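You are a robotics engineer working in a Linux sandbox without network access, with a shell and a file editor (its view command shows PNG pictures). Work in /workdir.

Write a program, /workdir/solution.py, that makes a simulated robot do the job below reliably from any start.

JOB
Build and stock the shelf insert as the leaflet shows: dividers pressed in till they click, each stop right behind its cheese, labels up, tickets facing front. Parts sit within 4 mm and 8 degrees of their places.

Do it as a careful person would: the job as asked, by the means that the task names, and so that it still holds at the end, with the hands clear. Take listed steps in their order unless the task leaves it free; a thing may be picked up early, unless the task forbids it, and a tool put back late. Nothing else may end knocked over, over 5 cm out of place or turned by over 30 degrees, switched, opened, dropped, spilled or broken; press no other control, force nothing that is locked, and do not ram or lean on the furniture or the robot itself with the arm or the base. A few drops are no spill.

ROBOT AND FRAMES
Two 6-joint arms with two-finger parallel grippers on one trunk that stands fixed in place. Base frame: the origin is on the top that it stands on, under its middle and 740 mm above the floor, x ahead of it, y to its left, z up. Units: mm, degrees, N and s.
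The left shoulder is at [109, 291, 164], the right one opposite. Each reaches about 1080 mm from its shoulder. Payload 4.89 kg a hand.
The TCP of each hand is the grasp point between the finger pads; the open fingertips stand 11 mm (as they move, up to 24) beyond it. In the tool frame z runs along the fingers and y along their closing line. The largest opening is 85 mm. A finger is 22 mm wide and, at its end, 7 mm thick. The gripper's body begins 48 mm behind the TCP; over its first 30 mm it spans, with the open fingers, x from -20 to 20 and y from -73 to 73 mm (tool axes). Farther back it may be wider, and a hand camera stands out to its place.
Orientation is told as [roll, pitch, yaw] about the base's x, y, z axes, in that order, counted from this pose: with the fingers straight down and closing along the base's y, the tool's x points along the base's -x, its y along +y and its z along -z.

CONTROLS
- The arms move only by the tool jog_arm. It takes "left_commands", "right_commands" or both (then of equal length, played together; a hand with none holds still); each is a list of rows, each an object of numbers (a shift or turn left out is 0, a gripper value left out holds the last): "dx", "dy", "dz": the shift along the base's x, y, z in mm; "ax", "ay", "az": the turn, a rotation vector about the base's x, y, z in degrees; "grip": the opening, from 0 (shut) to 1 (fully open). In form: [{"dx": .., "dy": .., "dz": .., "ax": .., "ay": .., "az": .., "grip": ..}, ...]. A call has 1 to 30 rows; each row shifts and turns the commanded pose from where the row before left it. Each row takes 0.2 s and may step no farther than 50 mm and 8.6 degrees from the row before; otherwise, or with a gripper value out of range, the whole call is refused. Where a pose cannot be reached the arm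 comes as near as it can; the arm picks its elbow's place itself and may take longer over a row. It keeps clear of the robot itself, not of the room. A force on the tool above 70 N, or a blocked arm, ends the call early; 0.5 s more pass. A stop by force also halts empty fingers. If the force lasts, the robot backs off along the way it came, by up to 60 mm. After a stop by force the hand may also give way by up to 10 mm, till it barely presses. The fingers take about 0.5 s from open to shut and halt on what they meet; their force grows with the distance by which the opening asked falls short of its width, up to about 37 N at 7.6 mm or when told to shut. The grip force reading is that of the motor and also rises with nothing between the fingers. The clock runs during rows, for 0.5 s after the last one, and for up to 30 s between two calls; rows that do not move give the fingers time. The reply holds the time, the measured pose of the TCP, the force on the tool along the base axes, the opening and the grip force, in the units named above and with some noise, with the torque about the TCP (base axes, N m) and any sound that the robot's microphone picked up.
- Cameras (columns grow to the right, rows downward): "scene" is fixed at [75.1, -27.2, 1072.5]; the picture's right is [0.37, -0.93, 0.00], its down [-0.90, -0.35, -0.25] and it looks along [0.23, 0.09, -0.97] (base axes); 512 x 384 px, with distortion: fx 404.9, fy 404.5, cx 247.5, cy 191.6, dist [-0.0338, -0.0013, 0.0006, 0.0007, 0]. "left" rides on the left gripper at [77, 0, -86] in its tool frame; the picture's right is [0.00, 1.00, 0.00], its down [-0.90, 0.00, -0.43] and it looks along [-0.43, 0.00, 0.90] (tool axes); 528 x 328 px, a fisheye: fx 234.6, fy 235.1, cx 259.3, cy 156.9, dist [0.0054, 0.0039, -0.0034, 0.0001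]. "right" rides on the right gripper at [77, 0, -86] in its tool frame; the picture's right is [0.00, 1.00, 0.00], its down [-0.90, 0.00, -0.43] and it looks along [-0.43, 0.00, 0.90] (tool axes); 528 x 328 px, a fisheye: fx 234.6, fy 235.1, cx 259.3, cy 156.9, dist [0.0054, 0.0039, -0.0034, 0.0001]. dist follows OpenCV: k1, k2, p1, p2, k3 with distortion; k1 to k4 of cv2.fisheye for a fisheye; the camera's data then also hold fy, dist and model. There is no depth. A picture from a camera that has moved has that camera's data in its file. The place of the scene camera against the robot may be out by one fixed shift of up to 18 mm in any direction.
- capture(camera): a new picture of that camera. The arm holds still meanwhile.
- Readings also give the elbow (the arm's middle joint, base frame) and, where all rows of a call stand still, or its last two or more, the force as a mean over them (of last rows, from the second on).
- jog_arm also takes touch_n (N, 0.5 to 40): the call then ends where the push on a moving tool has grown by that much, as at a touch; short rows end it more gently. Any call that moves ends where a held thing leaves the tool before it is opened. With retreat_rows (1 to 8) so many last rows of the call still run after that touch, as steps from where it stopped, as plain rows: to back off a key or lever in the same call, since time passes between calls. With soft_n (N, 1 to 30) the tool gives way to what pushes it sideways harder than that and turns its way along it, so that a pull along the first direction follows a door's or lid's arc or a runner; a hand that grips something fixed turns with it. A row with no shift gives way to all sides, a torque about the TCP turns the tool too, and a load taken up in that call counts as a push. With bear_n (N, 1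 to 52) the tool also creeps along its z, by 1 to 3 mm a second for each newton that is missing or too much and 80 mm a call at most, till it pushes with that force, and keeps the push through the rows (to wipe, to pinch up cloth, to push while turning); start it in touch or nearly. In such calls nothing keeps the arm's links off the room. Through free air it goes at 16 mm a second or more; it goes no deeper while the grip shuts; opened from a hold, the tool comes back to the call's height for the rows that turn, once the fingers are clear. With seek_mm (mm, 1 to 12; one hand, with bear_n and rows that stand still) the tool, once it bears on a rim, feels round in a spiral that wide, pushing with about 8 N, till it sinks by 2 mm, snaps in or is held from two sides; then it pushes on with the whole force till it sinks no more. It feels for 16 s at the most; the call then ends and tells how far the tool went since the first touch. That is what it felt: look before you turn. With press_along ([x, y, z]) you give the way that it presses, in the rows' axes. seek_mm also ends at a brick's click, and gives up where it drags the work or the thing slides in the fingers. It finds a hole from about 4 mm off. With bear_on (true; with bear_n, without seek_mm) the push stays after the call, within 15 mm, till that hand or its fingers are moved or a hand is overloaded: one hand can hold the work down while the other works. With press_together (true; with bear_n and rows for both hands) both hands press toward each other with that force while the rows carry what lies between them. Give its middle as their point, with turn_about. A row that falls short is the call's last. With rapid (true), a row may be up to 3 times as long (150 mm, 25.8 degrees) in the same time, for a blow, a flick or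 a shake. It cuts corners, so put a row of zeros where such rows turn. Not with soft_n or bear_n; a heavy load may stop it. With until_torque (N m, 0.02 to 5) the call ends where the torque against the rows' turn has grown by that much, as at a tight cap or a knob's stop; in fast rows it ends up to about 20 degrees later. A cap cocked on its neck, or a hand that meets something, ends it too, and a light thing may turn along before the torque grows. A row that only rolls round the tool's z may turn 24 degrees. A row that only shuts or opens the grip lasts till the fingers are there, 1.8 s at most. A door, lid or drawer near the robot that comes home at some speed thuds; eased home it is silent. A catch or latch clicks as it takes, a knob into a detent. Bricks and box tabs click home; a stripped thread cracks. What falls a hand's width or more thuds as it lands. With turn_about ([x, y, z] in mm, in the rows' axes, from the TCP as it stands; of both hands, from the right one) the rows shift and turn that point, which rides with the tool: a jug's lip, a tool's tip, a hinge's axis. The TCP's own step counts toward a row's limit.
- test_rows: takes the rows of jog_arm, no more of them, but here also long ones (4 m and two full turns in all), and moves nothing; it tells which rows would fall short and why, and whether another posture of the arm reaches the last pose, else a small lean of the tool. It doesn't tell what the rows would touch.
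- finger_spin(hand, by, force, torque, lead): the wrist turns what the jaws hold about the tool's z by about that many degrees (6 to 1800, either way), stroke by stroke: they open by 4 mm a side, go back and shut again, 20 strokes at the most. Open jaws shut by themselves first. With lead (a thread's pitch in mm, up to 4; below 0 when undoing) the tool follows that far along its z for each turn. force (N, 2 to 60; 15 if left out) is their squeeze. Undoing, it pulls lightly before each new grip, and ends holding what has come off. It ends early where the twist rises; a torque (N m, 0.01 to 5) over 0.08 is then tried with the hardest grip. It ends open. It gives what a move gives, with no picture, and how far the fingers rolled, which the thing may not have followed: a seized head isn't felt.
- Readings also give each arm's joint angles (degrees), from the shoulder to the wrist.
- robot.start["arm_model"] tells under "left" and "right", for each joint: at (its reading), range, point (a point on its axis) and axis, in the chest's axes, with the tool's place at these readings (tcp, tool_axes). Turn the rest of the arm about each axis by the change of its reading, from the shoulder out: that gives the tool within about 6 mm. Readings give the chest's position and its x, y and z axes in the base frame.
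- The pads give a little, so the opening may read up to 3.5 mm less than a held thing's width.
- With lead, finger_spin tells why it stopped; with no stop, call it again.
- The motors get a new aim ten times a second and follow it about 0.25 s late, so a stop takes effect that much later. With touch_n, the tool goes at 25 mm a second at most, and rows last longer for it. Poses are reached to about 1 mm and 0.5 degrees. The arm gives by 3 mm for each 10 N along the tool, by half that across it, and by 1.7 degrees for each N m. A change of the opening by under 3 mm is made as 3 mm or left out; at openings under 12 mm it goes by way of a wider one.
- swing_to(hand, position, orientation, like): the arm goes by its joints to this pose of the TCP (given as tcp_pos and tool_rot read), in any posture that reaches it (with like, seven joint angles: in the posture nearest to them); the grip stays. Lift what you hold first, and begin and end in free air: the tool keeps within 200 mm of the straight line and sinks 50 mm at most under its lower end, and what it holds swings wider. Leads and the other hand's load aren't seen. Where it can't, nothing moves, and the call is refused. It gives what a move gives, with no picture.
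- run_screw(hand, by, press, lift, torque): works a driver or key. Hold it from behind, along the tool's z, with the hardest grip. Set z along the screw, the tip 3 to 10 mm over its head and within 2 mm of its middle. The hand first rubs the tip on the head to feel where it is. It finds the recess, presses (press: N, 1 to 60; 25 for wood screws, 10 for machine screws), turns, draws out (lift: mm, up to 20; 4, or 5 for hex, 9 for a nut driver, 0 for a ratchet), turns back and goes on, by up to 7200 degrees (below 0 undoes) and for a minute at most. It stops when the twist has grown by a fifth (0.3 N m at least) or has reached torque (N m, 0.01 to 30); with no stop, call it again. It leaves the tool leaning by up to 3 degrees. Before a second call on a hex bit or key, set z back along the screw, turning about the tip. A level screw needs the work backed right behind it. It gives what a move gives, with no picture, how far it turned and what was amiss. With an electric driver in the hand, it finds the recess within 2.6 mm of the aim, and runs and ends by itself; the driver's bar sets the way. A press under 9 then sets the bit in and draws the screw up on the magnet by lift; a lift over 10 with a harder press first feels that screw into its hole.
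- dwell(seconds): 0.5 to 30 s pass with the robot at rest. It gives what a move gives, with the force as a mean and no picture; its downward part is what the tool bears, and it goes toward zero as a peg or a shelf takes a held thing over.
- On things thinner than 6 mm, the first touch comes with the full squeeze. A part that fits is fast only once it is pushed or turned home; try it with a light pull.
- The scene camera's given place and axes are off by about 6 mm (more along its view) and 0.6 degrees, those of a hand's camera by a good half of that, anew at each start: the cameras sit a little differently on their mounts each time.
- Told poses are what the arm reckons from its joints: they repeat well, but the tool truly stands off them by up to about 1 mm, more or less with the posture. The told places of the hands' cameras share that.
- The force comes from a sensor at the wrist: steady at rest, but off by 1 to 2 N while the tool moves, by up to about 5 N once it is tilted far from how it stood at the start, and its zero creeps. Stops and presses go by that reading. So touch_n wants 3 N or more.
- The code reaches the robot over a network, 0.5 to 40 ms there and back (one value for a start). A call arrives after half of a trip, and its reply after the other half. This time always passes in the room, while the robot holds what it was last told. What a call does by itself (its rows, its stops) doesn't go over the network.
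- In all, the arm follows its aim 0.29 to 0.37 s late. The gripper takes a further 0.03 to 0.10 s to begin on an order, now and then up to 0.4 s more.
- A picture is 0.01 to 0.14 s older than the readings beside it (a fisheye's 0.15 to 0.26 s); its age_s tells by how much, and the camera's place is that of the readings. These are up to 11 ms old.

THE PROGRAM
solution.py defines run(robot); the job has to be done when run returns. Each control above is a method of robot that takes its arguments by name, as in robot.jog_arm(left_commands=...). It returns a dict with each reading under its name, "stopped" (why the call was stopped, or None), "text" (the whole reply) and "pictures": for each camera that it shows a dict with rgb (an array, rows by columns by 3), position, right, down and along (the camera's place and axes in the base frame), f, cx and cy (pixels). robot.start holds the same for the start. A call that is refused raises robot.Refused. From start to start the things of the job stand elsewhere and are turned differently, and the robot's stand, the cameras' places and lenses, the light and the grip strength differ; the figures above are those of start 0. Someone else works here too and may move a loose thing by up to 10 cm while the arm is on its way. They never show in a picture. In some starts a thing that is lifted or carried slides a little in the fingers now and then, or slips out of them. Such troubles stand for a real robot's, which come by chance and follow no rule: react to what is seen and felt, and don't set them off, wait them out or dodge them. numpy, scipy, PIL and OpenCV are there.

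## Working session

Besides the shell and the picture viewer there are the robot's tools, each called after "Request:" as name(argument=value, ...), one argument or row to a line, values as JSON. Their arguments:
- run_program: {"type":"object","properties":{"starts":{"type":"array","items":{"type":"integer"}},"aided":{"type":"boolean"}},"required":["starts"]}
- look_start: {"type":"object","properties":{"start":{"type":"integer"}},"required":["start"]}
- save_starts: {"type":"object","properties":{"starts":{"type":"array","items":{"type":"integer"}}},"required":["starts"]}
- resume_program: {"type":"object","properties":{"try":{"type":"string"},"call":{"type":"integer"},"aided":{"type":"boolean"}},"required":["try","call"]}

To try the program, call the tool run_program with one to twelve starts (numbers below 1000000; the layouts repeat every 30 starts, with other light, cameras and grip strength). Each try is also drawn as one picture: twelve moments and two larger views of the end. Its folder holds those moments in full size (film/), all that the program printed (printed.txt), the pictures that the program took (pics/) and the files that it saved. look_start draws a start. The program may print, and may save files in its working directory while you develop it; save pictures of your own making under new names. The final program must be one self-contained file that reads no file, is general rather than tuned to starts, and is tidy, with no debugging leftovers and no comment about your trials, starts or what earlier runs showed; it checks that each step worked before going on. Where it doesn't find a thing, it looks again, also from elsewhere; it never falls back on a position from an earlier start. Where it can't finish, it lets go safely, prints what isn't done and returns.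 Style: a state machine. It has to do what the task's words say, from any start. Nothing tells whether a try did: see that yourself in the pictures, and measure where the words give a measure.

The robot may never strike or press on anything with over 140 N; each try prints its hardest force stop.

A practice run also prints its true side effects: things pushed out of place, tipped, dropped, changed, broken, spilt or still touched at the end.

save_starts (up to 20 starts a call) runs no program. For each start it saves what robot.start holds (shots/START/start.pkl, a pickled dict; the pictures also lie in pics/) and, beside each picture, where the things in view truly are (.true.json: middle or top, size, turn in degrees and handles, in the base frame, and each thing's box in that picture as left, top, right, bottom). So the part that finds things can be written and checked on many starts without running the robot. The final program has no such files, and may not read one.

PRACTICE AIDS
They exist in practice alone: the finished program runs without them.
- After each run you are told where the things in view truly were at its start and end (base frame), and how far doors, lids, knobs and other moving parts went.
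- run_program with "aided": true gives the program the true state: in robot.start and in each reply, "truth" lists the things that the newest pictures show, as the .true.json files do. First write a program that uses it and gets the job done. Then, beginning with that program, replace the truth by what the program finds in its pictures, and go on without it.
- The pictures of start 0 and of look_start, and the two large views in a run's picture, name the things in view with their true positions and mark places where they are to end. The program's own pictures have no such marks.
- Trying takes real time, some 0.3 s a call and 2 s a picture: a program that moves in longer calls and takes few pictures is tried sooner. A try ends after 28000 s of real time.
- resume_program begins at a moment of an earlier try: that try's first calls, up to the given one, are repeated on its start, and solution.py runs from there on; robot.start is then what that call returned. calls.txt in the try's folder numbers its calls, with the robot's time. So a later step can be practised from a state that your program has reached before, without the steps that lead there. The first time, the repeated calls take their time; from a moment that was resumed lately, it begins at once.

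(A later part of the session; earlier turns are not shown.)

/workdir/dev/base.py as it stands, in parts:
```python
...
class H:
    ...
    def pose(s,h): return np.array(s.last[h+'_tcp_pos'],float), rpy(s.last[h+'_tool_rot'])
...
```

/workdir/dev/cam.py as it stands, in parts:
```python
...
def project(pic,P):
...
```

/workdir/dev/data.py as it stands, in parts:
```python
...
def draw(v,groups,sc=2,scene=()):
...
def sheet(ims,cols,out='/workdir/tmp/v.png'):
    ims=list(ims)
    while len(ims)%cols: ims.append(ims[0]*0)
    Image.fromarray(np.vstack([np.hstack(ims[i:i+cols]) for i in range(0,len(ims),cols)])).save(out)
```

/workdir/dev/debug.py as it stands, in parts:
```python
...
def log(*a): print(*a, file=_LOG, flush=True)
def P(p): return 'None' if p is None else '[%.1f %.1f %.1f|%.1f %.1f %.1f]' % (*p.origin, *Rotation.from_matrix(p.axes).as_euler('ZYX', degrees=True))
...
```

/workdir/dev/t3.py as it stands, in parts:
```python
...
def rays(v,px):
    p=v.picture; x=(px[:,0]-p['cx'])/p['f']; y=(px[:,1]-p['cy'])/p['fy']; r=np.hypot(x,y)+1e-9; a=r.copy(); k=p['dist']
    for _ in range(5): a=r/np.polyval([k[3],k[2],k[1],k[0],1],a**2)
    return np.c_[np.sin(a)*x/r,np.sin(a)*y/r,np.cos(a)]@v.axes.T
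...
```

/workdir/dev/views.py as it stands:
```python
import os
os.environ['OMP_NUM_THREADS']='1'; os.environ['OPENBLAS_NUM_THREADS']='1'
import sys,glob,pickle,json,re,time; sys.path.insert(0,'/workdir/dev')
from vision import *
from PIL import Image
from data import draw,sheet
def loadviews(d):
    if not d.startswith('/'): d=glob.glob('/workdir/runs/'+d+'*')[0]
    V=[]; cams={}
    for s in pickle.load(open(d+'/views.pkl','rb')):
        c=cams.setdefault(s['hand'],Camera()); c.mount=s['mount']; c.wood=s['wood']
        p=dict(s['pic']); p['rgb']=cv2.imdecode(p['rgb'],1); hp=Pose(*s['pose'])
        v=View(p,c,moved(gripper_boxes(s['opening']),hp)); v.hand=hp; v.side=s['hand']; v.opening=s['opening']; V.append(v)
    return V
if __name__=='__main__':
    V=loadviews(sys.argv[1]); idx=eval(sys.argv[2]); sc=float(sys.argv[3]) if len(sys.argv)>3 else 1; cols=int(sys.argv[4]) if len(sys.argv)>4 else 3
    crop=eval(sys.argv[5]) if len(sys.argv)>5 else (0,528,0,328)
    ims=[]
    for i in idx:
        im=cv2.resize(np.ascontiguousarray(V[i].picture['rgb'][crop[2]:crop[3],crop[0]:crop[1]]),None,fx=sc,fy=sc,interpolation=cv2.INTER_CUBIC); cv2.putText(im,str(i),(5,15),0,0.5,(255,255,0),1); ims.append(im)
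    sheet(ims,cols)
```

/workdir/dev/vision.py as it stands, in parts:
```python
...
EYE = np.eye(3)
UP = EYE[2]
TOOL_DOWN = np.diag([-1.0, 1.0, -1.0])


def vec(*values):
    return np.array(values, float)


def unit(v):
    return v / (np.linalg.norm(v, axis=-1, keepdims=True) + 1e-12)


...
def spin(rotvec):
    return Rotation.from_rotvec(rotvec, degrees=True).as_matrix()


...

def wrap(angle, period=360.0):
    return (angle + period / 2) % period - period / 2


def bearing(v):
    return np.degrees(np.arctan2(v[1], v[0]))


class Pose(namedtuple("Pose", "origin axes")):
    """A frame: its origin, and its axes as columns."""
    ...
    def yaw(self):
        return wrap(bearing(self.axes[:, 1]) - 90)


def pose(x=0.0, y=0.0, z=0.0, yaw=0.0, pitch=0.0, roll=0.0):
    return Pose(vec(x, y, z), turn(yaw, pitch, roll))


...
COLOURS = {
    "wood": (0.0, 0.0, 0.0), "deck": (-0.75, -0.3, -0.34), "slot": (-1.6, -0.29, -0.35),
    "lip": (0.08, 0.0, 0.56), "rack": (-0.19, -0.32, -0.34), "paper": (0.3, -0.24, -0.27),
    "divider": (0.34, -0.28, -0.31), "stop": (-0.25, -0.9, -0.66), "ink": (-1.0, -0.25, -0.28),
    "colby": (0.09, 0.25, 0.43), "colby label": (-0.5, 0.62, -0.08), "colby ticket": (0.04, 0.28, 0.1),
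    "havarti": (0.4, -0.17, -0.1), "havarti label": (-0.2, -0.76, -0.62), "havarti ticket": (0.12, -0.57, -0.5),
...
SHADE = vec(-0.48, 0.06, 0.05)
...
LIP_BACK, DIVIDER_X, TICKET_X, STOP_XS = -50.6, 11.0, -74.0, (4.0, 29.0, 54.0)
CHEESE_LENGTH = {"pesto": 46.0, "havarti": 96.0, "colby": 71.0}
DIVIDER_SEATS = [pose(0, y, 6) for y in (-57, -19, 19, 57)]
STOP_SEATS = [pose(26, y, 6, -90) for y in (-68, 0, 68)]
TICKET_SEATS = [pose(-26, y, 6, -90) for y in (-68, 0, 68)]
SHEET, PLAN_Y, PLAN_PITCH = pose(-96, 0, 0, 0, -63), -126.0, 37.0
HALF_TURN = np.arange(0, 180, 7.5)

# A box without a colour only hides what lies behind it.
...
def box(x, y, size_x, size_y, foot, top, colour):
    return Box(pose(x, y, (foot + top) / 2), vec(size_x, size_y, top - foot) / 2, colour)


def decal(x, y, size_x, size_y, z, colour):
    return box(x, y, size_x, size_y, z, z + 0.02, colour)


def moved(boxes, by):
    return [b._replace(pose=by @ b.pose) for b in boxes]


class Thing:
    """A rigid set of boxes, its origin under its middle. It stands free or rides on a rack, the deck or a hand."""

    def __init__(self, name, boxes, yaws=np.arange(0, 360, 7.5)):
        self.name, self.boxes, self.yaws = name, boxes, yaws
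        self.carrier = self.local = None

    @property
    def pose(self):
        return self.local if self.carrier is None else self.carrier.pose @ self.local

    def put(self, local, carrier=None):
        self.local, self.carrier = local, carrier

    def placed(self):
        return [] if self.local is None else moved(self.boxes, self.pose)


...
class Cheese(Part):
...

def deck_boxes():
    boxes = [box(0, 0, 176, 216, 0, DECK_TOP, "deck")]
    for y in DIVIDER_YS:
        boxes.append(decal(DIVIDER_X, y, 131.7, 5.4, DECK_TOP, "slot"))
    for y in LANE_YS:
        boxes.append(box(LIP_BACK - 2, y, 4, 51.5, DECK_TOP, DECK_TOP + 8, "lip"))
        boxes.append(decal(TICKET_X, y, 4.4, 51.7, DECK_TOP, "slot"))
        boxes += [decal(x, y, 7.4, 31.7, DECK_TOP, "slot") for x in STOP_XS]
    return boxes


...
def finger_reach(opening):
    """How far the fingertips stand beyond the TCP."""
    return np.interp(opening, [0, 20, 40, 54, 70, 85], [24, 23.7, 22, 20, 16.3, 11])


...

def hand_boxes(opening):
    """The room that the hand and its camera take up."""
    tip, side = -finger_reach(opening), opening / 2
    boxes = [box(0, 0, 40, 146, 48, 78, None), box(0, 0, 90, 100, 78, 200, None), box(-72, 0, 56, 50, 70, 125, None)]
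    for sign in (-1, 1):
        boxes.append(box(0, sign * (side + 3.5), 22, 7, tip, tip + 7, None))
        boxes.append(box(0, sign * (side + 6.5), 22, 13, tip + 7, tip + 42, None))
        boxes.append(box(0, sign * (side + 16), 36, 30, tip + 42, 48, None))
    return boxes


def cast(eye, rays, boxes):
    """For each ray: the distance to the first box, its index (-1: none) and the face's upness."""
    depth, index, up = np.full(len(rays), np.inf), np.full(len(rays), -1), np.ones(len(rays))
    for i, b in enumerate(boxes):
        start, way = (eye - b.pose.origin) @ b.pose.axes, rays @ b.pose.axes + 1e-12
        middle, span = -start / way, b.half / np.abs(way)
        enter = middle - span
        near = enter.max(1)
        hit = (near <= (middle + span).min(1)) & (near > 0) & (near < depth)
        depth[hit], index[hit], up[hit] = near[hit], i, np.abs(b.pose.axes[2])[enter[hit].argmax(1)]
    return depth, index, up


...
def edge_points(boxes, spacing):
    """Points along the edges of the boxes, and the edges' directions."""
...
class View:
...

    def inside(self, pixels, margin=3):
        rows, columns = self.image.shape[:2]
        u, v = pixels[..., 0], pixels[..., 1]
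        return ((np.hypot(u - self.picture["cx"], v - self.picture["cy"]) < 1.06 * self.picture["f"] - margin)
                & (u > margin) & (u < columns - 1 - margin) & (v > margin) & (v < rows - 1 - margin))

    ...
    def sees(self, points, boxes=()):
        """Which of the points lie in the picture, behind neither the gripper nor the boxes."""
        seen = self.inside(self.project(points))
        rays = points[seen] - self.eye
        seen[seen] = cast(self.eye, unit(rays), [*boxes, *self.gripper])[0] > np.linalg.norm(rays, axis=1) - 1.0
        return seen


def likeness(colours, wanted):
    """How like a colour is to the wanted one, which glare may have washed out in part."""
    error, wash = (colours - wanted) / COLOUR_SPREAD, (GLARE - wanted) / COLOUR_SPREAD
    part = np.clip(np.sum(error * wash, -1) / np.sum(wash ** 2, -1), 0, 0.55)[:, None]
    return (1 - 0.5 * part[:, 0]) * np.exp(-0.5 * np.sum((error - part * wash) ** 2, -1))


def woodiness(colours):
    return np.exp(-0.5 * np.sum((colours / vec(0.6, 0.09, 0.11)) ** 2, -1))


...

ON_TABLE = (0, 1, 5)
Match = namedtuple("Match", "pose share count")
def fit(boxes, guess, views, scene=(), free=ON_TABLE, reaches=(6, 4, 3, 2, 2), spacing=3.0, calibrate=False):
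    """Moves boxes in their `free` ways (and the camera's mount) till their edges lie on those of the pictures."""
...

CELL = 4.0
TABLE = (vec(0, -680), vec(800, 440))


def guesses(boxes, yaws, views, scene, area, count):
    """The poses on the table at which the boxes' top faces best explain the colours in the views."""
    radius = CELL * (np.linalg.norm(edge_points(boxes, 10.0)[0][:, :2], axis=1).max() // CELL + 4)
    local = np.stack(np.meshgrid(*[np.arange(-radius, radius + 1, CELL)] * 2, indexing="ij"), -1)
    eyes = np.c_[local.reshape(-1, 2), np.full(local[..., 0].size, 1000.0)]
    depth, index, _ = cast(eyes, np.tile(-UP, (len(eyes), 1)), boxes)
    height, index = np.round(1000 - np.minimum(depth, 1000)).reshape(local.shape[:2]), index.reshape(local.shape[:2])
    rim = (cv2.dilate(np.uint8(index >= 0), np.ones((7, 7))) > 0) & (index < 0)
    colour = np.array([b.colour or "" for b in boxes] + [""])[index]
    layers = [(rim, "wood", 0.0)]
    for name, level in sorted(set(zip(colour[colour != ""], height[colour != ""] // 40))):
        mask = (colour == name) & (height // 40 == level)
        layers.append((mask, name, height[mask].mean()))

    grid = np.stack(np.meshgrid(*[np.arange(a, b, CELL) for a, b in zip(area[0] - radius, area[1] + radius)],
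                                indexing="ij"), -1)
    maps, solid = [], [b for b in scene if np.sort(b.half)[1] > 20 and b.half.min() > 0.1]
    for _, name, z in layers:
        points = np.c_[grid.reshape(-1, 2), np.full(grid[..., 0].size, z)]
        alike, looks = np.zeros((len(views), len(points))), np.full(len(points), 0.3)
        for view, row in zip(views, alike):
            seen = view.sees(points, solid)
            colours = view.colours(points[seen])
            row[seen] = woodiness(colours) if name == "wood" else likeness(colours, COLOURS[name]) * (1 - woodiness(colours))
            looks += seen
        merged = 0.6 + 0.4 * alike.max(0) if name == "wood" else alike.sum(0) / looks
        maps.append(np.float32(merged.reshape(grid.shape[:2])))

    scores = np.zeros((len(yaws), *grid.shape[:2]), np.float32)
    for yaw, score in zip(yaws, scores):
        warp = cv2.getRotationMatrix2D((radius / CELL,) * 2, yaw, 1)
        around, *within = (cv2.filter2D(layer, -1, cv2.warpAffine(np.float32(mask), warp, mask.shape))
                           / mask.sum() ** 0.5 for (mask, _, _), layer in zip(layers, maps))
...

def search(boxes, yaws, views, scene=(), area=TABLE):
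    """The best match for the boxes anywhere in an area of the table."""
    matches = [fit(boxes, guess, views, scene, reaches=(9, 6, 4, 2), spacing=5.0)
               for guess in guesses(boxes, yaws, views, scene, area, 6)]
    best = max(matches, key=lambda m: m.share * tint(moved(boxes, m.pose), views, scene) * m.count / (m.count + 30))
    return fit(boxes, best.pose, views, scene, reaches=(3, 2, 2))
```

View /workdir/tmp/v.png

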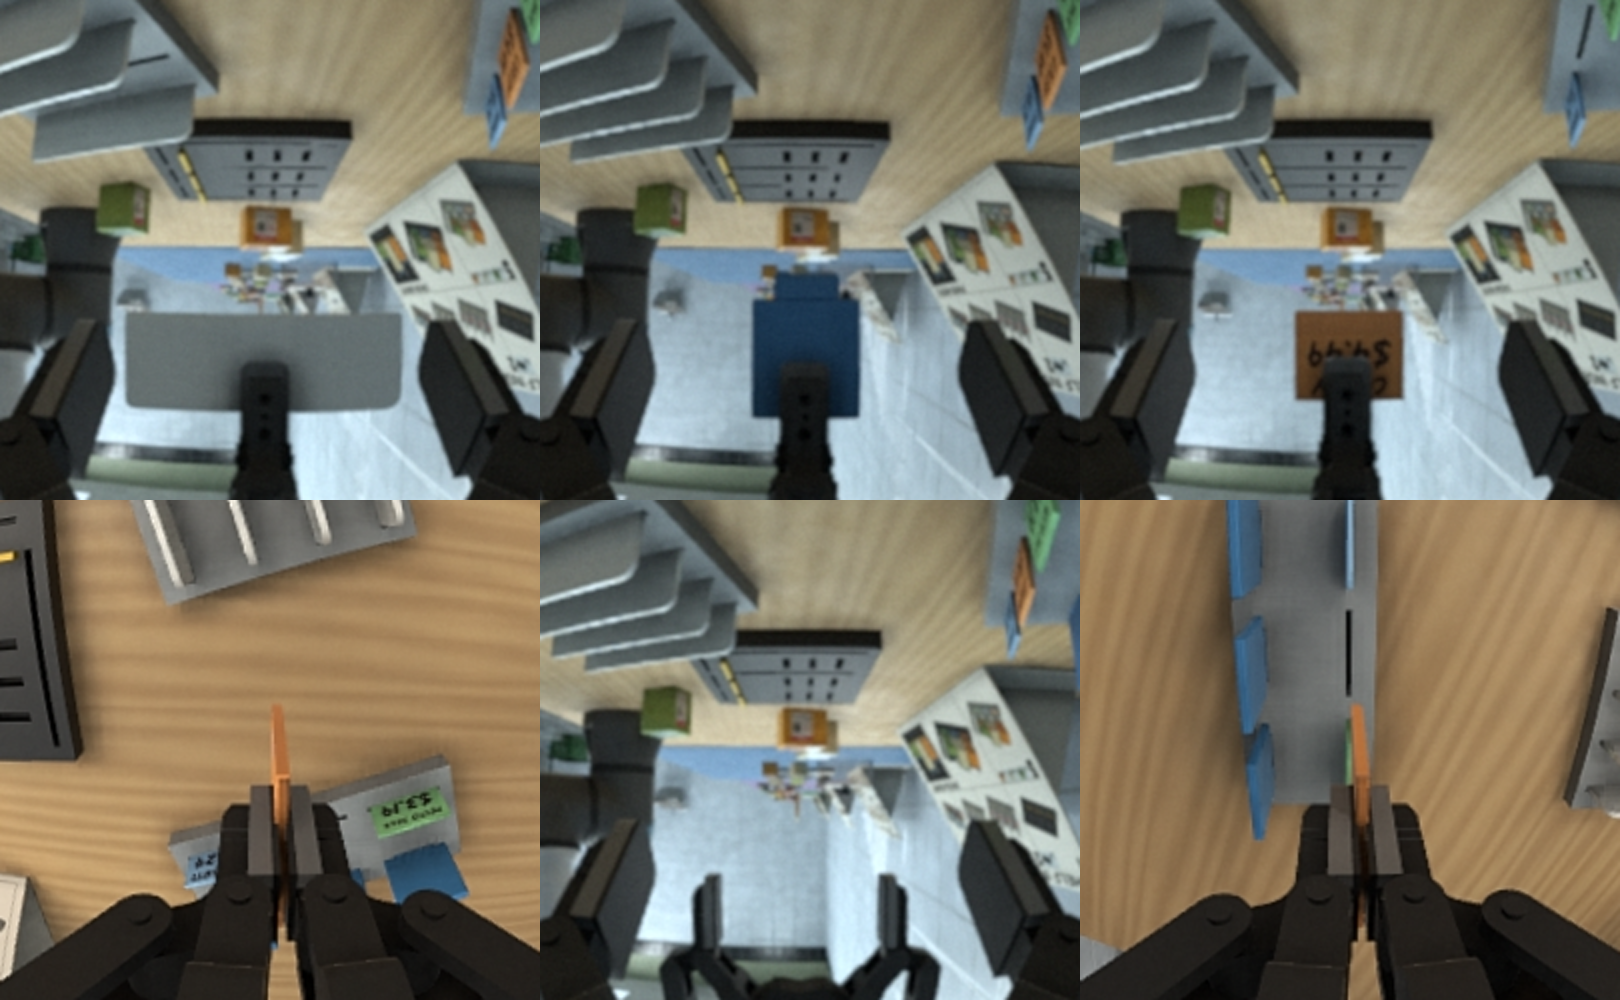

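```bash
cd /workdir; cat > tmp/a.py <<'E'
import sys; sys.path.insert(0,'dev')
from views import *
ims=[]
for r in ('012_start5','012_start2'):
    V=loadviews(r)
    xs=np.arange(900,-200,-2.5); ys=np.arange(700,-900,-2.5)
    X,Y=np.meshgrid(xs,ys,indexing='ij'); P=np.c_[X.ravel(),Y.ravel(),0*X.ravel()]
    best=np.full(len(P),1e9); out=np.zeros((len(P),3),np.uint8)
    for v in V[:4]:
        s=v.sees(P); d=np.linalg.norm(P-v.eye,axis=1); s&=d<best
        u,w=np.rint(v.project(P[s])).astype(int).T; out[s]=v.picture['rgb'][w,u]; best[s]=d[s]
    im=out.reshape(len(xs),len(ys),3).copy()
    for x in range(-100,901,100): im[min(int((900-x)/2.5),len(xs)-1),::4]=255; cv2.putText(im,str(x),(0,int((900-x)/2.5)),0,0.35,(255,255,0))
    for y in range(-800,701,100): im[::4,int((700-y)/2.5)]=255; cv2.putText(im,str(y),(int((700-y)/2.5),10),0,0.35,(255,255,0))
    ims.append(im)
sheet(ims,2)
E
python3 tmp/a.py; grep -A14 "## approach colby cpu" runs/012_start5/log.txt | grep "look\|refit"
```

```text
   look 60 l
refit colby [-0.1 -1.2 0.0|1.0 0.0 0.0] 0.56 193
   look 61 l
refit colby [0.1 -0.4 0.0|0.7 0.0 0.0] 0.47 193
   look 70 l
refit colby [-0.4 -1.1 0.0|1.3 0.0 0.0] 0.49 193
   look 71 l
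refit colby [-0.2 -0.4 0.0|-0.2 0.0 0.0] 0.42 193
   look 72 l
   look 73 l
   look 75 l
refit colby [-1.1 -0.7 0.0|1.0 0.0 0.0] 0.53 193
   look 76 l
refit colby [0.4 -0.6 0.0|-0.4 0.0 0.0] 0.43 193
```

View /workdir/tmp/v.png

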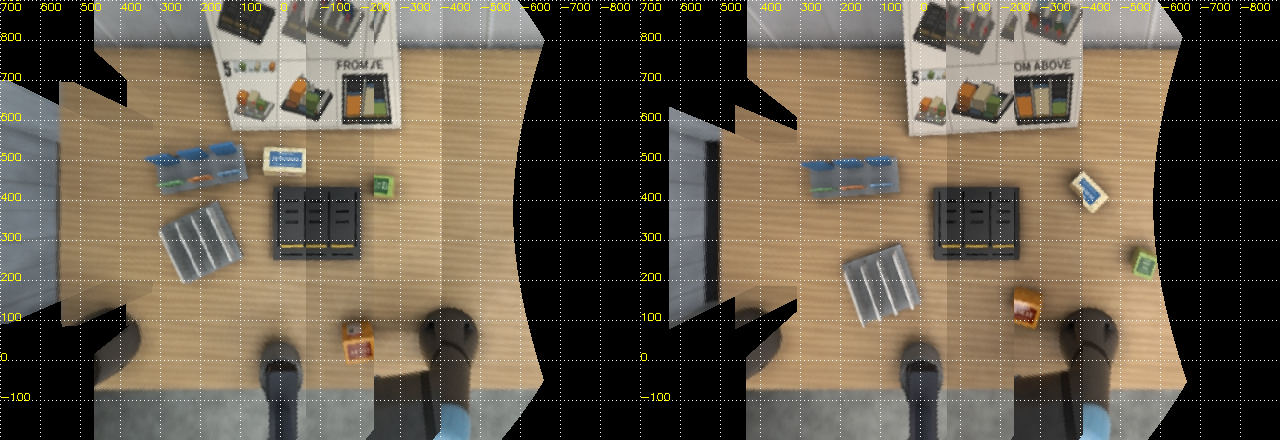

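```bash
cd /workdir; cat > tmp/a.py <<'E'
import sys; sys.path.insert(0,'dev')
from views import *
V=loadviews('012_start5')
ims=[]
c=Cheese('colby')
for i,p in ((60,pose(72.5,-191.5,0,-81.5)),(61,pose(72.5,-191.5,0,-81.5)),(76,pose(48.3,-196,0,58.1))):
    m=fit(c.boxes,p,[V[i]]); print(m.share,m.count,m.pose.origin)
    ims.append(draw(V[i],[moved(c.boxes,m.pose)],3)[180:780,520:1050])
import re
L=open('runs/012_start5/log.txt').read().split('## ')
for s in L:
    if s.startswith('approach pesto cpu') or s.startswith('approach havarti cpu'):
        i=int(re.findall(r'look (\d+)',s)[-1]); x=re.search(r'plan (\w+) \w+ \[(\S+) (\S+) \S+\|(\S+)',s); c=Cheese(x[1])
        m=fit(c.boxes,pose(float(x[2]),float(x[3]),0,float(x[4])),[V[i]]); print(m.share)
        ims.append(draw(V[i],[moved(c.boxes,m.pose)],3)[180:780,520:1050])
sheet(ims,3)
E
python3 tmp/a.py
```

```text
0.5482807660722487 193 [  73.75 -191.5     0.  ]
0.47020078616213323 193 [  74.14 -191.33    0.  ]
0.39287978638623916 193 [  47.77 -196.39    0.  ]
0.7055249957171118
0.9749519745407564
```

View /workdir/tmp/v.png

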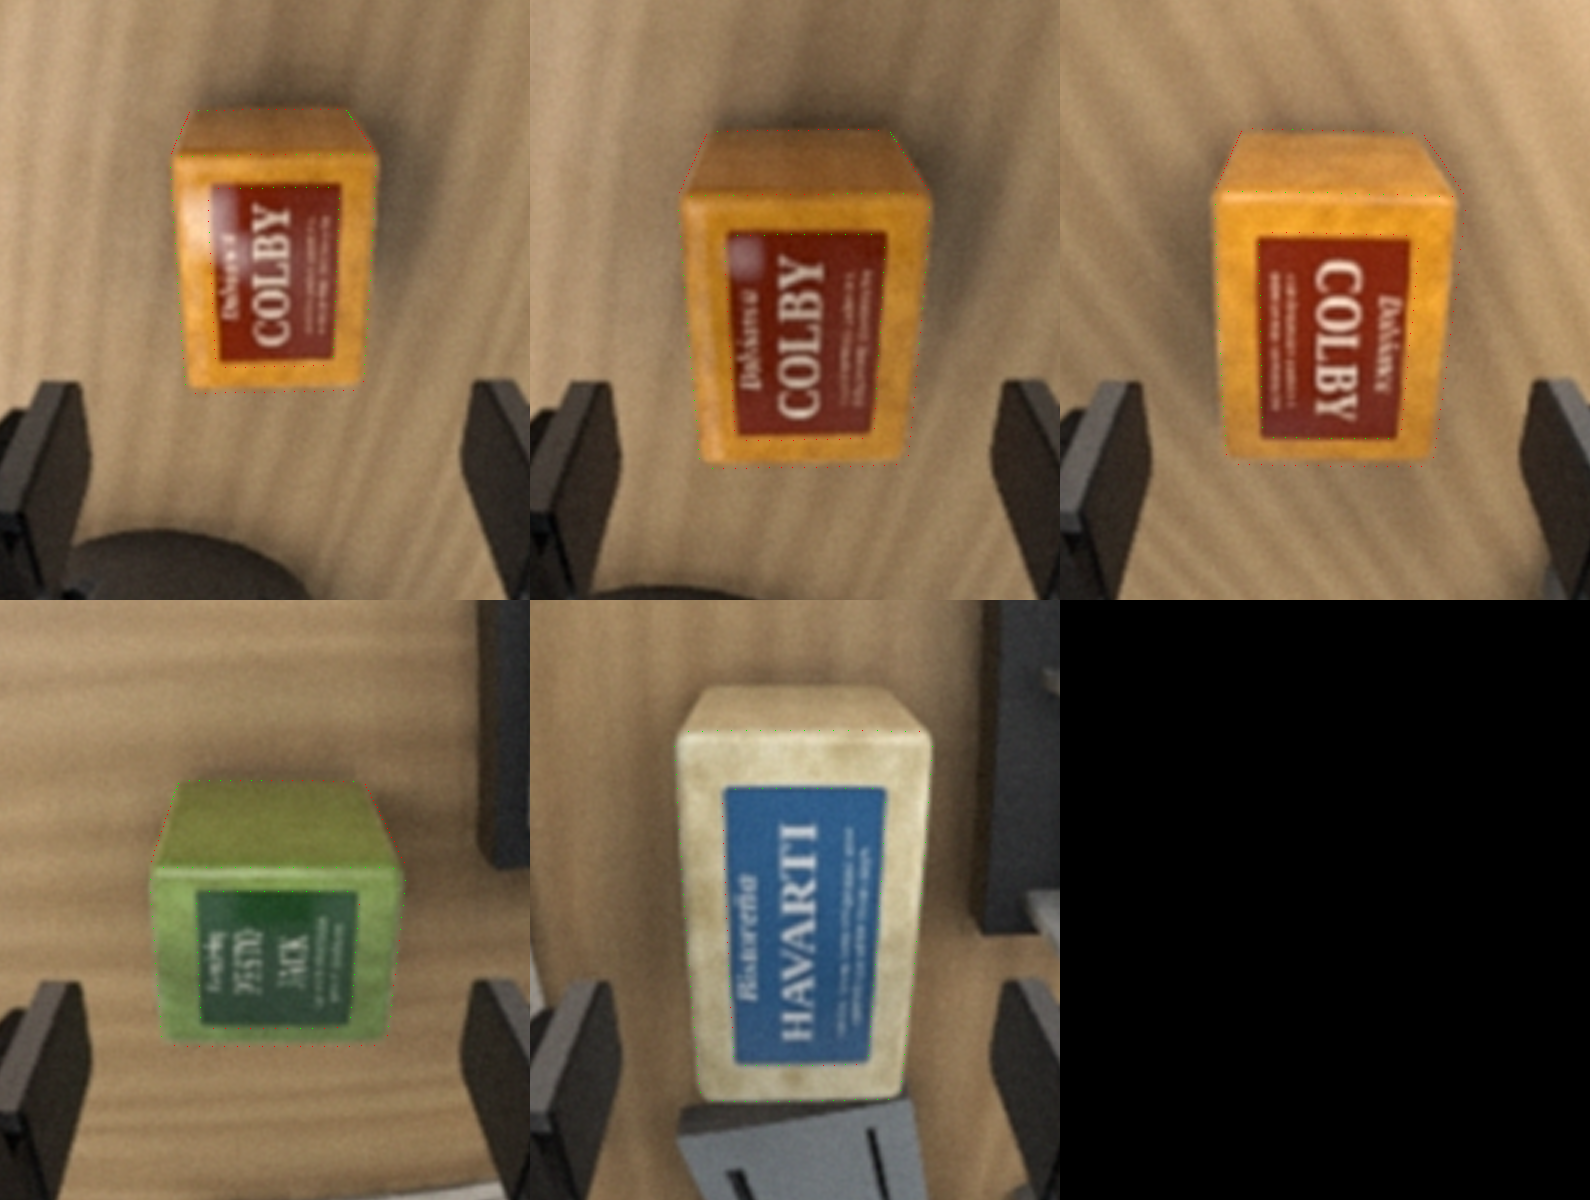

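```bash
cd /workdir; cat > tmp/a.py <<'E'
import sys; sys.path.insert(0,'dev')
from views import *
import vision
D=[]
for r in range(8):
    V=loadviews('012_start%d'%r)
    L=open(glob.glob('runs/012_start%d/log.txt'%r)[0]).read().split('## ')
    for s in L:
        if re.match(r'approach (pesto|havarti|colby) cpu',s) and 'spot' not in s and 'True' in s:
            ii=[int(i) for i in re.findall(r'look (\d+)',s)[-2:]]; x=re.search(r'plan (\w+) \w+ \[(\S+) (\S+) \S+\|(\S+)',s)
            D.append((x[1],pose(float(x[2]),float(x[3]),0,float(x[4])),[V[i] for i in ii]))
print(len(D))
def model(n,inset,top,foot,lw,lk,lz):
    L=CHEESE_LENGTH[n]; return [box(0,0,L-2*inset,53-2*inset,foot,top,n),decal(0,0,0.76*L-lk,lw,lz,n+' label')]
def ev(*a):
    out={}
    for n,p,vs in D:
        out.setdefault(n,[]).append(fit(model(n,*a),p,vs[1:]).share)
    return {k:(round(np.mean(v),2),round(min(v),2)) for k,v in out.items()}
for a in [(1,60,0,33,2,60),(1,59,0,33,2,60),(1,59,0,32.3,2.6,60),(1.3,59,0.5,32.3,2.6,60),(1,58.3,0.5,32.3,2.6,60),(0.6,58.5,0.5,32.3,2.6,60),(1,59,1,32,3,60),(1.4,58.5,0,32,3,60),(0.6,57.5,0.5,32.3,2.6,60)]:
    print(a,ev(*a))
pickle.dump(D,open('tmp/cheeseD.pkl','wb'))
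E
python3 tmp/a.py
```

```text
19
(1, 60, 0, 33, 2, 60) {'pesto': (np.float64(0.79), 0.72), 'havarti': (np.float64(0.88), 0.82), 'colby': (np.float64(0.54), 0.39)}
(1, 59, 0, 33, 2, 60) {'pesto': (np.float64(0.8), 0.75), 'havarti': (np.float64(0.83), 0.76), 'colby': (np.float64(0.59), 0.43)}
(1, 59, 0, 32.3, 2.6, 60) {'pesto': (np.float64(0.8), 0.75), 'havarti': (np.float64(0.83), 0.73), 'colby': (np.float64(0.66), 0.53)}
(1.3, 59, 0.5, 32.3, 2.6, 60) {'pesto': (np.float64(0.81), 0.78), 'havarti': (np.float64(0.73), 0.67), 'colby': (np.float64(0.74), 0.59)}
(1, 58.3, 0.5, 32.3, 2.6, 60) {'pesto': (np.float64(0.78), 0.74), 'havarti': (np.float64(0.77), 0.74), 'colby': (np.float64(0.69), 0.55)}
(0.6, 58.5, 0.5, 32.3, 2.6, 60) {'pesto': (np.float64(0.74), 0.61), 'havarti': (np.float64(0.9), 0.82), 'colby': (np.float64(0.57), 0.46)}
(1, 59, 1, 32, 3, 60) {'pesto': (np.float64(0.79), 0.75), 'havarti': (np.float64(0.83), 0.77), 'colby': (np.float64(0.65), 0.55)}
(1.4, 58.5, 0, 32, 3, 60) {'pesto': (np.float64(0.79), 0.71), 'havarti': (np.float64(0.67), 0.57), 'colby': (np.float64(0.79), 0.66)}
(0.6, 57.5, 0.5, 32.3, 2.6, 60) {'pesto': (np.float64(0.71), 0.63), 'havarti': (np.float64(0.85), 0.78), 'colby': (np.float64(0.62), 0.53)}
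```

```bash
cd /workdir; cp -r dev dev_old; python3 - <<'E'
import re
s=open('dev/vision.py').read()
def rep(a,b):
    global s
    assert s.count(a)==1,(s.count(a),a)
    s=s.replace(a,b)
rep('''TOOL_DOWN = np.diag([-1.0, 1.0, -1.0])
''','''AXES = np.vstack([EYE, -EYE])
''')
rep('''def wrap(angle''','''def swing(a, b):
    """The shortest turn that takes one direction to another."""
    normal = np.cross(a, b)
    return spin(unit(normal) * np.degrees(np.arctan2(np.linalg.norm(normal), a @ b)))


def wrap(angle''')
rep('''        return wrap(bearing(self.axes[:, 1]) - 90)
''','''        return wrap(bearing(self.axes[:, 1]) - 90)

    @property
    def tilt(self):
        return np.degrees(np.arccos(np.clip(self.axes[2, 2], -1, 1)))
''')
rep('''CHEESE_LENGTH = {"pesto": 46.0, "havarti": 96.0, "colby": 71.0}
''','''CHEESE_LENGTH = {"pesto": 46.0, "havarti": 96.0, "colby": 71.0}
CHEESE_ROUNDING = {"pesto": 1.2, "havarti": 0.6, "colby": 1.5}
''')
a=s.index('class Thing:'); b=s.index('def deck_boxes')
s=s[:a]+'''def outline(boxes, spacing=10.0):
    return edge_points(boxes, spacing)[0]


def distance(points, boxes):
    """The least distance from each point to the boxes."""
    return np.min([np.linalg.norm(np.maximum(np.abs((points - b.pose.origin) @ b.pose.axes) - b.half, 0), axis=1)
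                   for b in boxes], 0)


def gap(some, others):
    return min(distance(outline(some, 4.0), others).min(), distance(outline(others, 4.0), some).min())


class Thing:
    """A rigid set of boxes, its origin under its middle. It stands free or rides on a rack, the deck or a hand."""

    def __init__(self, name, boxes, yaws=FULL_TURN):
        self.name, self.boxes, self.yaws = name, boxes, yaws
        self.carrier = self.local = None

    @property
    def pose(self):
        """Where it is; None while that is not known."""
        if self.carrier is None:
            return self.local
        return None if self.carrier.pose is None else self.carrier.pose @ self.local

    def put(self, local, carrier=None):
        self.local, self.carrier = local, carrier

    def placed(self):
        return [] if self.pose is None else moved(self.boxes, self.pose)


'''+s[b:]
rep('''HALF_TURN = np.arange(0, 180, 7.5)
''','''HALF_TURN, FULL_TURN = np.arange(0, 180, 7.5), np.arange(0, 360, 7.5)
TABLE_TOP = (vec(-50, -700), vec(770, 480))
''')
a=s.index('def hand_boxes'); b=s.index('def cast(')
s=s[:a]+'''def hand_boxes(opening):
    """The room that the fingers, the hand, its camera and the wrist take up."""
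    tip, side = -finger_reach(opening), opening / 2
    boxes = [box(0, 0, 40, 146, 48, 78, None), box(-72, 0, 56, 50, 70, 125, None),
             box(0, 0, 90, 100, 78, 180, None), box(0, 0, 130, 130, 180, 320, None)]
    for sign in (-1, 1):
        boxes.append(box(0, sign * (side + 3.5), 22, 7, tip, tip + 6, None))
        boxes.append(box(0, sign * (side + 6.5), 22, 13, tip + 6, tip + 42, None))
        boxes.append(box(0, sign * (side + 16), 36, 30, tip + 42, 48, None))
    return boxes


'''+s[b:]
rep('''    def inside(self, pixels''','''    def rays(self, pixels):
        p, k = self.picture, self.picture["dist"]
        flat = (pixels - vec(p["cx"], p["cy"])) / vec(p["f"], p["fy"])
        angles = np.linspace(0, 1.4, 100)
        bent = angles * np.polyval([k[3], k[2], k[1], k[0], 1], angles ** 2)
        angle = np.interp(np.linalg.norm(flat, axis=1), bent, angles)[:, None]
        return np.c_[unit(flat) * np.sin(angle), np.cos(angle)] @ self.axes.T

    def inside(self, pixels''')
rep('''    part = np.clip(np.sum(error * wash, -1) / np.sum(wash ** 2, -1), 0, 0.55)[:, None]
    return (1 - 0.5 * part[:, 0]) * np.exp(-0.5 * np.sum((error - part * wash) ** 2, -1))''',
'''    part = np.clip(np.sum(error * wash, -1) / np.sum(wash ** 2, -1), 0, 0.55)
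    return (1 - 0.5 * part) * np.exp(-0.5 * np.sum((error - part[..., None] * wash) ** 2, -1))''')
rep('ON_TABLE = (0, 1, 5)','ON_TABLE, ANY_WAY = (0, 1, 5), (0, 1, 2, 3, 4, 5)')
rep('''CELL = 4.0
TABLE = (vec(0, -680), vec(800, 440))
''','''CELL = 4.0
''')
rep('np.linalg.norm(edge_points(boxes, 10.0)[0][:, :2], axis=1)','np.linalg.norm(outline(boxes)[:, :2], axis=1)')
rep('''    height, index = np.round(1000 - np.minimum(depth, 1000)).reshape(local.shape[:2]), index.reshape(local.shape[:2])
''','''    height = np.round(1000 - np.minimum(depth, 1000)).reshape(local.shape[:2])
    index = index.reshape(local.shape[:2])
''')
rep('''            row[seen] = woodiness(colours) if name == "wood" else likeness(colours, COLOURS[name]) * (1 - woodiness(colours))
''','''            wood = woodiness(colours)
            row[seen] = wood if name == "wood" else likeness(colours, COLOURS[name]) * (1 - wood)
''')
rep('def search(boxes, yaws, views, scene=(), area=TABLE):\n    """The best match for the boxes anywhere in an area of the table."""','def search(boxes, yaws, views, scene, area):\n    """The best match for boxes that stand upright anywhere in an area of the table."""')
s+='''

class Evidence:
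    """Where a view shows a lost part's colours (up to 1) and where it shows the known scene (down to -1)."""

    def __init__(self, view, part, scene):
        self.view = view
        colours = view.image[::2, ::2] - view.camera.wood
        shape = colours.shape[:2]
        pixels = 2.0 * np.indices(shape).reshape(2, -1)[::-1].T
        table = box(*np.mean(TABLE_TOP, 0), *np.ptp(TABLE_TOP, axis=0), -20, 0, "wood")
        boxes = [table, *scene, *view.gripper]
        depth, index, up = (a.reshape(shape) for a in cast(view.eye, view.rays(pixels), boxes))
        names = np.array([b.colour or "" for b in boxes] + [""])[index]
        known = np.zeros(shape)
        for name in set(names.flat) - {""}:
            for level in np.unique(np.round(up[names == name])):
                near = cv2.dilate(np.uint8((names == name) & (np.round(up) == level)), np.ones((5, 5))) > 0
                alike = (woodiness(colours[near]) if name == "wood"
                         else likeness(colours[near], COLOURS[name] + SHADE * (1 - level)))
                known[near] = np.maximum(known[near], alike)
        wanted = np.max([likeness(colours, COLOURS[b.colour] + SHADE * shade)
                         for b in part.boxes for shade in (0, 0.5, 1)], 0)
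        vote = np.sqrt(wanted) * (1 - known) - known * (1 - wanted)
        vote *= ~np.isin(names, ("", "paper", "ink")) & view.inside(pixels, 6).reshape(shape)
        self.votes, self.depth = cv2.GaussianBlur(vote, (0, 0), 0.8), depth

    def at(self, points):
        pixels = np.rint(self.view.project(points) / 2).astype(int)
        u, v = (np.clip(pixels[..., i], 0, self.votes.shape[1 - i] - 1) for i in (0, 1))
        return self.votes[v, u] * (np.linalg.norm(points - self.view.eye, axis=-1) < self.depth[v, u] + 4)


def face_points(boxes, spacing):
    """Points over the faces of the boxes, and each one's share of its face's area, along the normal."""
    points, areas = [], []
    for b, normal in itertools.product([b for b in boxes if b.half.min() > 0.1], AXES):
        counts = np.where(normal, 1, np.ceil(2 * b.half / spacing)).astype(int)
        cells = np.stack(np.meshgrid(*[(np.arange(n) + 0.5) * 2 / n - 1 for n in counts]), -1).reshape(-1, 3)
        points.append(b.pose.origin + ((cells + normal) * b.half) @ b.pose.axes.T)
        areas.append(np.tile(b.pose.axes @ normal * np.prod(np.where(normal, 1, 2 * b.half / counts)), (len(cells), 1)))
    return np.vstack(points), np.vstack(areas)


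def support(part, middles, axes, evidence):
    """How much of the part the evidence bears out, for many poses at once."""
    points, areas = face_points(part.boxes, np.sort(part.size)[1:].prod() ** 0.5 / 5.5)
    points = middles[:, None] + (points - part.middle) @ axes.transpose(0, 2, 1)
    areas = areas @ axes.transpose(0, 2, 1) / np.sort(part.size)[1:].prod()
    seen = sum(e.at(points) * np.maximum(np.sum(areas * unit(e.view.eye - points), -1), 0) for e in evidence)
    return seen.sum(1) / len(evidence) + 0.05 * np.minimum(points[..., 2].min(1) + 2, 0)


def tumbled_guesses(part, evidence, area, spots=4, tries=6):
    """Poses, turned in any way, that the evidence bears out best: random searches from the likeliest spots."""
    rng = np.random.default_rng(0)
    heights = np.arange(2, 90, 12.0) + np.min(part.size) / 4
    grid = np.stack(np.meshgrid(*[np.arange(a, b, 6.0) for a, b in zip(*area)], heights, indexing="ij"), -1)
    votes = cv2.GaussianBlur(sum(e.at(grid) for e in evidence), (0, 0), 1.5)
    seeds = []
    for _ in range(spots):
        seeds += [grid[np.unravel_index(votes.argmax(), votes.shape)]] * tries
        votes[np.linalg.norm((grid - seeds[-1])[..., :2], axis=-1) < 35] = -np.inf
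    count, rows = len(seeds), np.arange(len(seeds))
    middles = np.array(seeds)
    axes = np.array([swing(AXES[i], UP) for i in (1, 1, 1, 0, 2, 2)] * spots)
    for shift, lean, yaw in zip(np.geomspace(14, 1.2, 16), np.geomspace(30, 2, 16), np.geomspace(120, 2, 16)):
        size = rng.uniform(0, 1.3, (count, 40, 1)) * (np.arange(40) > 0)[:, None]
        turns = rng.normal(size=(count, 40, 3)) * size * vec(lean, lean, yaw)
        turns[:, ::2, :2] = 0
        new_middles = middles[:, None] + rng.normal(size=(count, 40, 3)) * size * shift
        new_axes = spin(turns.reshape(-1, 3)).reshape(count, 40, 3, 3) @ axes[:, None]
        scores = support(part, new_middles.reshape(-1, 3), new_axes.reshape(-1, 3, 3), evidence).reshape(count, 40)
        best = scores.argmax(1)
        middles, axes = new_middles[rows, best], new_axes[rows, best]
    return [Pose(middles[i] - axes[i] @ part.middle, axes[i]) for i in np.argsort(-scores.max(1))]


def locate(part, views, scene, area):
    """The best match for a part that may lie in any way, and how well the pictures bear it out."""
    evidence = [Evidence(view, part, scene) for view in views]

    def borne_out(match):
        colour = support(part, match.pose.at(*part.middle)[None], match.pose.axes[None], evidence)[0]
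        return match.share * max(colour, 0) ** 0.5

    def refined(guess, reaches):
        about_middle = Pose(part.middle, EYE)
        match = fit(moved(part.boxes, ~about_middle), guess @ about_middle, views, scene, ANY_WAY, reaches)
        return match._replace(pose=match.pose @ ~about_middle)

    best = max((refined(g, (8, 5, 3, 2)) for g in tumbled_guesses(part, evidence, area)[:8]), key=borne_out)
    best = max((refined(best.pose @ way, (8, 6, 4, 3, 2, 2)) for way in part.lookalikes()), key=borne_out)
    return best, borne_out(best)
'''
open('dev/vision.py','w').write(s)
E
grep -n "edge_points\|^def \|^class " dev/vision.py | head -70
```

```text
16:def vec(*values):
20:def unit(v):
24:def turn(yaw, pitch=0.0, roll=0.0):
29:def spin(rotvec):
33:def rotvec(axes):
37:def swing(a, b):
43:def wrap(angle, period=360.0):
47:def bearing(v):
51:class Pose(namedtuple("Pose", "origin axes")):
75:def pose(x=0.0, y=0.0, z=0.0, yaw=0.0, pitch=0.0, roll=0.0):
110:def box(x, y, size_x, size_y, foot, top, colour):
114:def decal(x, y, size_x, size_y, z, colour):
118:def moved(boxes, by):
122:def outline(boxes, spacing=10.0):
123:    return edge_points(boxes, spacing)[0]
126:def distance(points, boxes):
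132:def gap(some, others):
136:class Thing:
157:def deck_boxes():
168:def leaflet_boxes():
173:def finger_reach(opening):
178:def gripper_boxes(opening):
188:def hand_boxes(opening):
200:def cast(eye, rays, boxes):
213:def shades(eye, rays, boxes):
220:def edge_points(boxes, spacing):
239:class Camera:
250:class View:
307:def likeness(colours, wanted):
314:def woodiness(colours):
321:def expected_edges(view, boxes, scene, spacing):
323:    points, ways = edge_points(boxes, spacing)
338:def find_edges(view, edges, reach):
355:def small_move(points, frame, way):
366:def fit(boxes, guess, views, scene=(), free=ON_TABLE, reaches=(6, 4, 3, 2, 2), spacing=3.0, calibrate=False):
400:def tint(boxes, views, scene=()):
416:def guesses(boxes, yaws, views, scene, area, count):
462:def search(boxes, yaws, views, scene, area):
470:class Evidence:
501:def face_points(boxes, spacing):
512:def support(part, middles, axes, evidence):
521:def tumbled_guesses(part, evidence, area, spots=4, tries=6):
546:def locate(part, views, scene, area):
```

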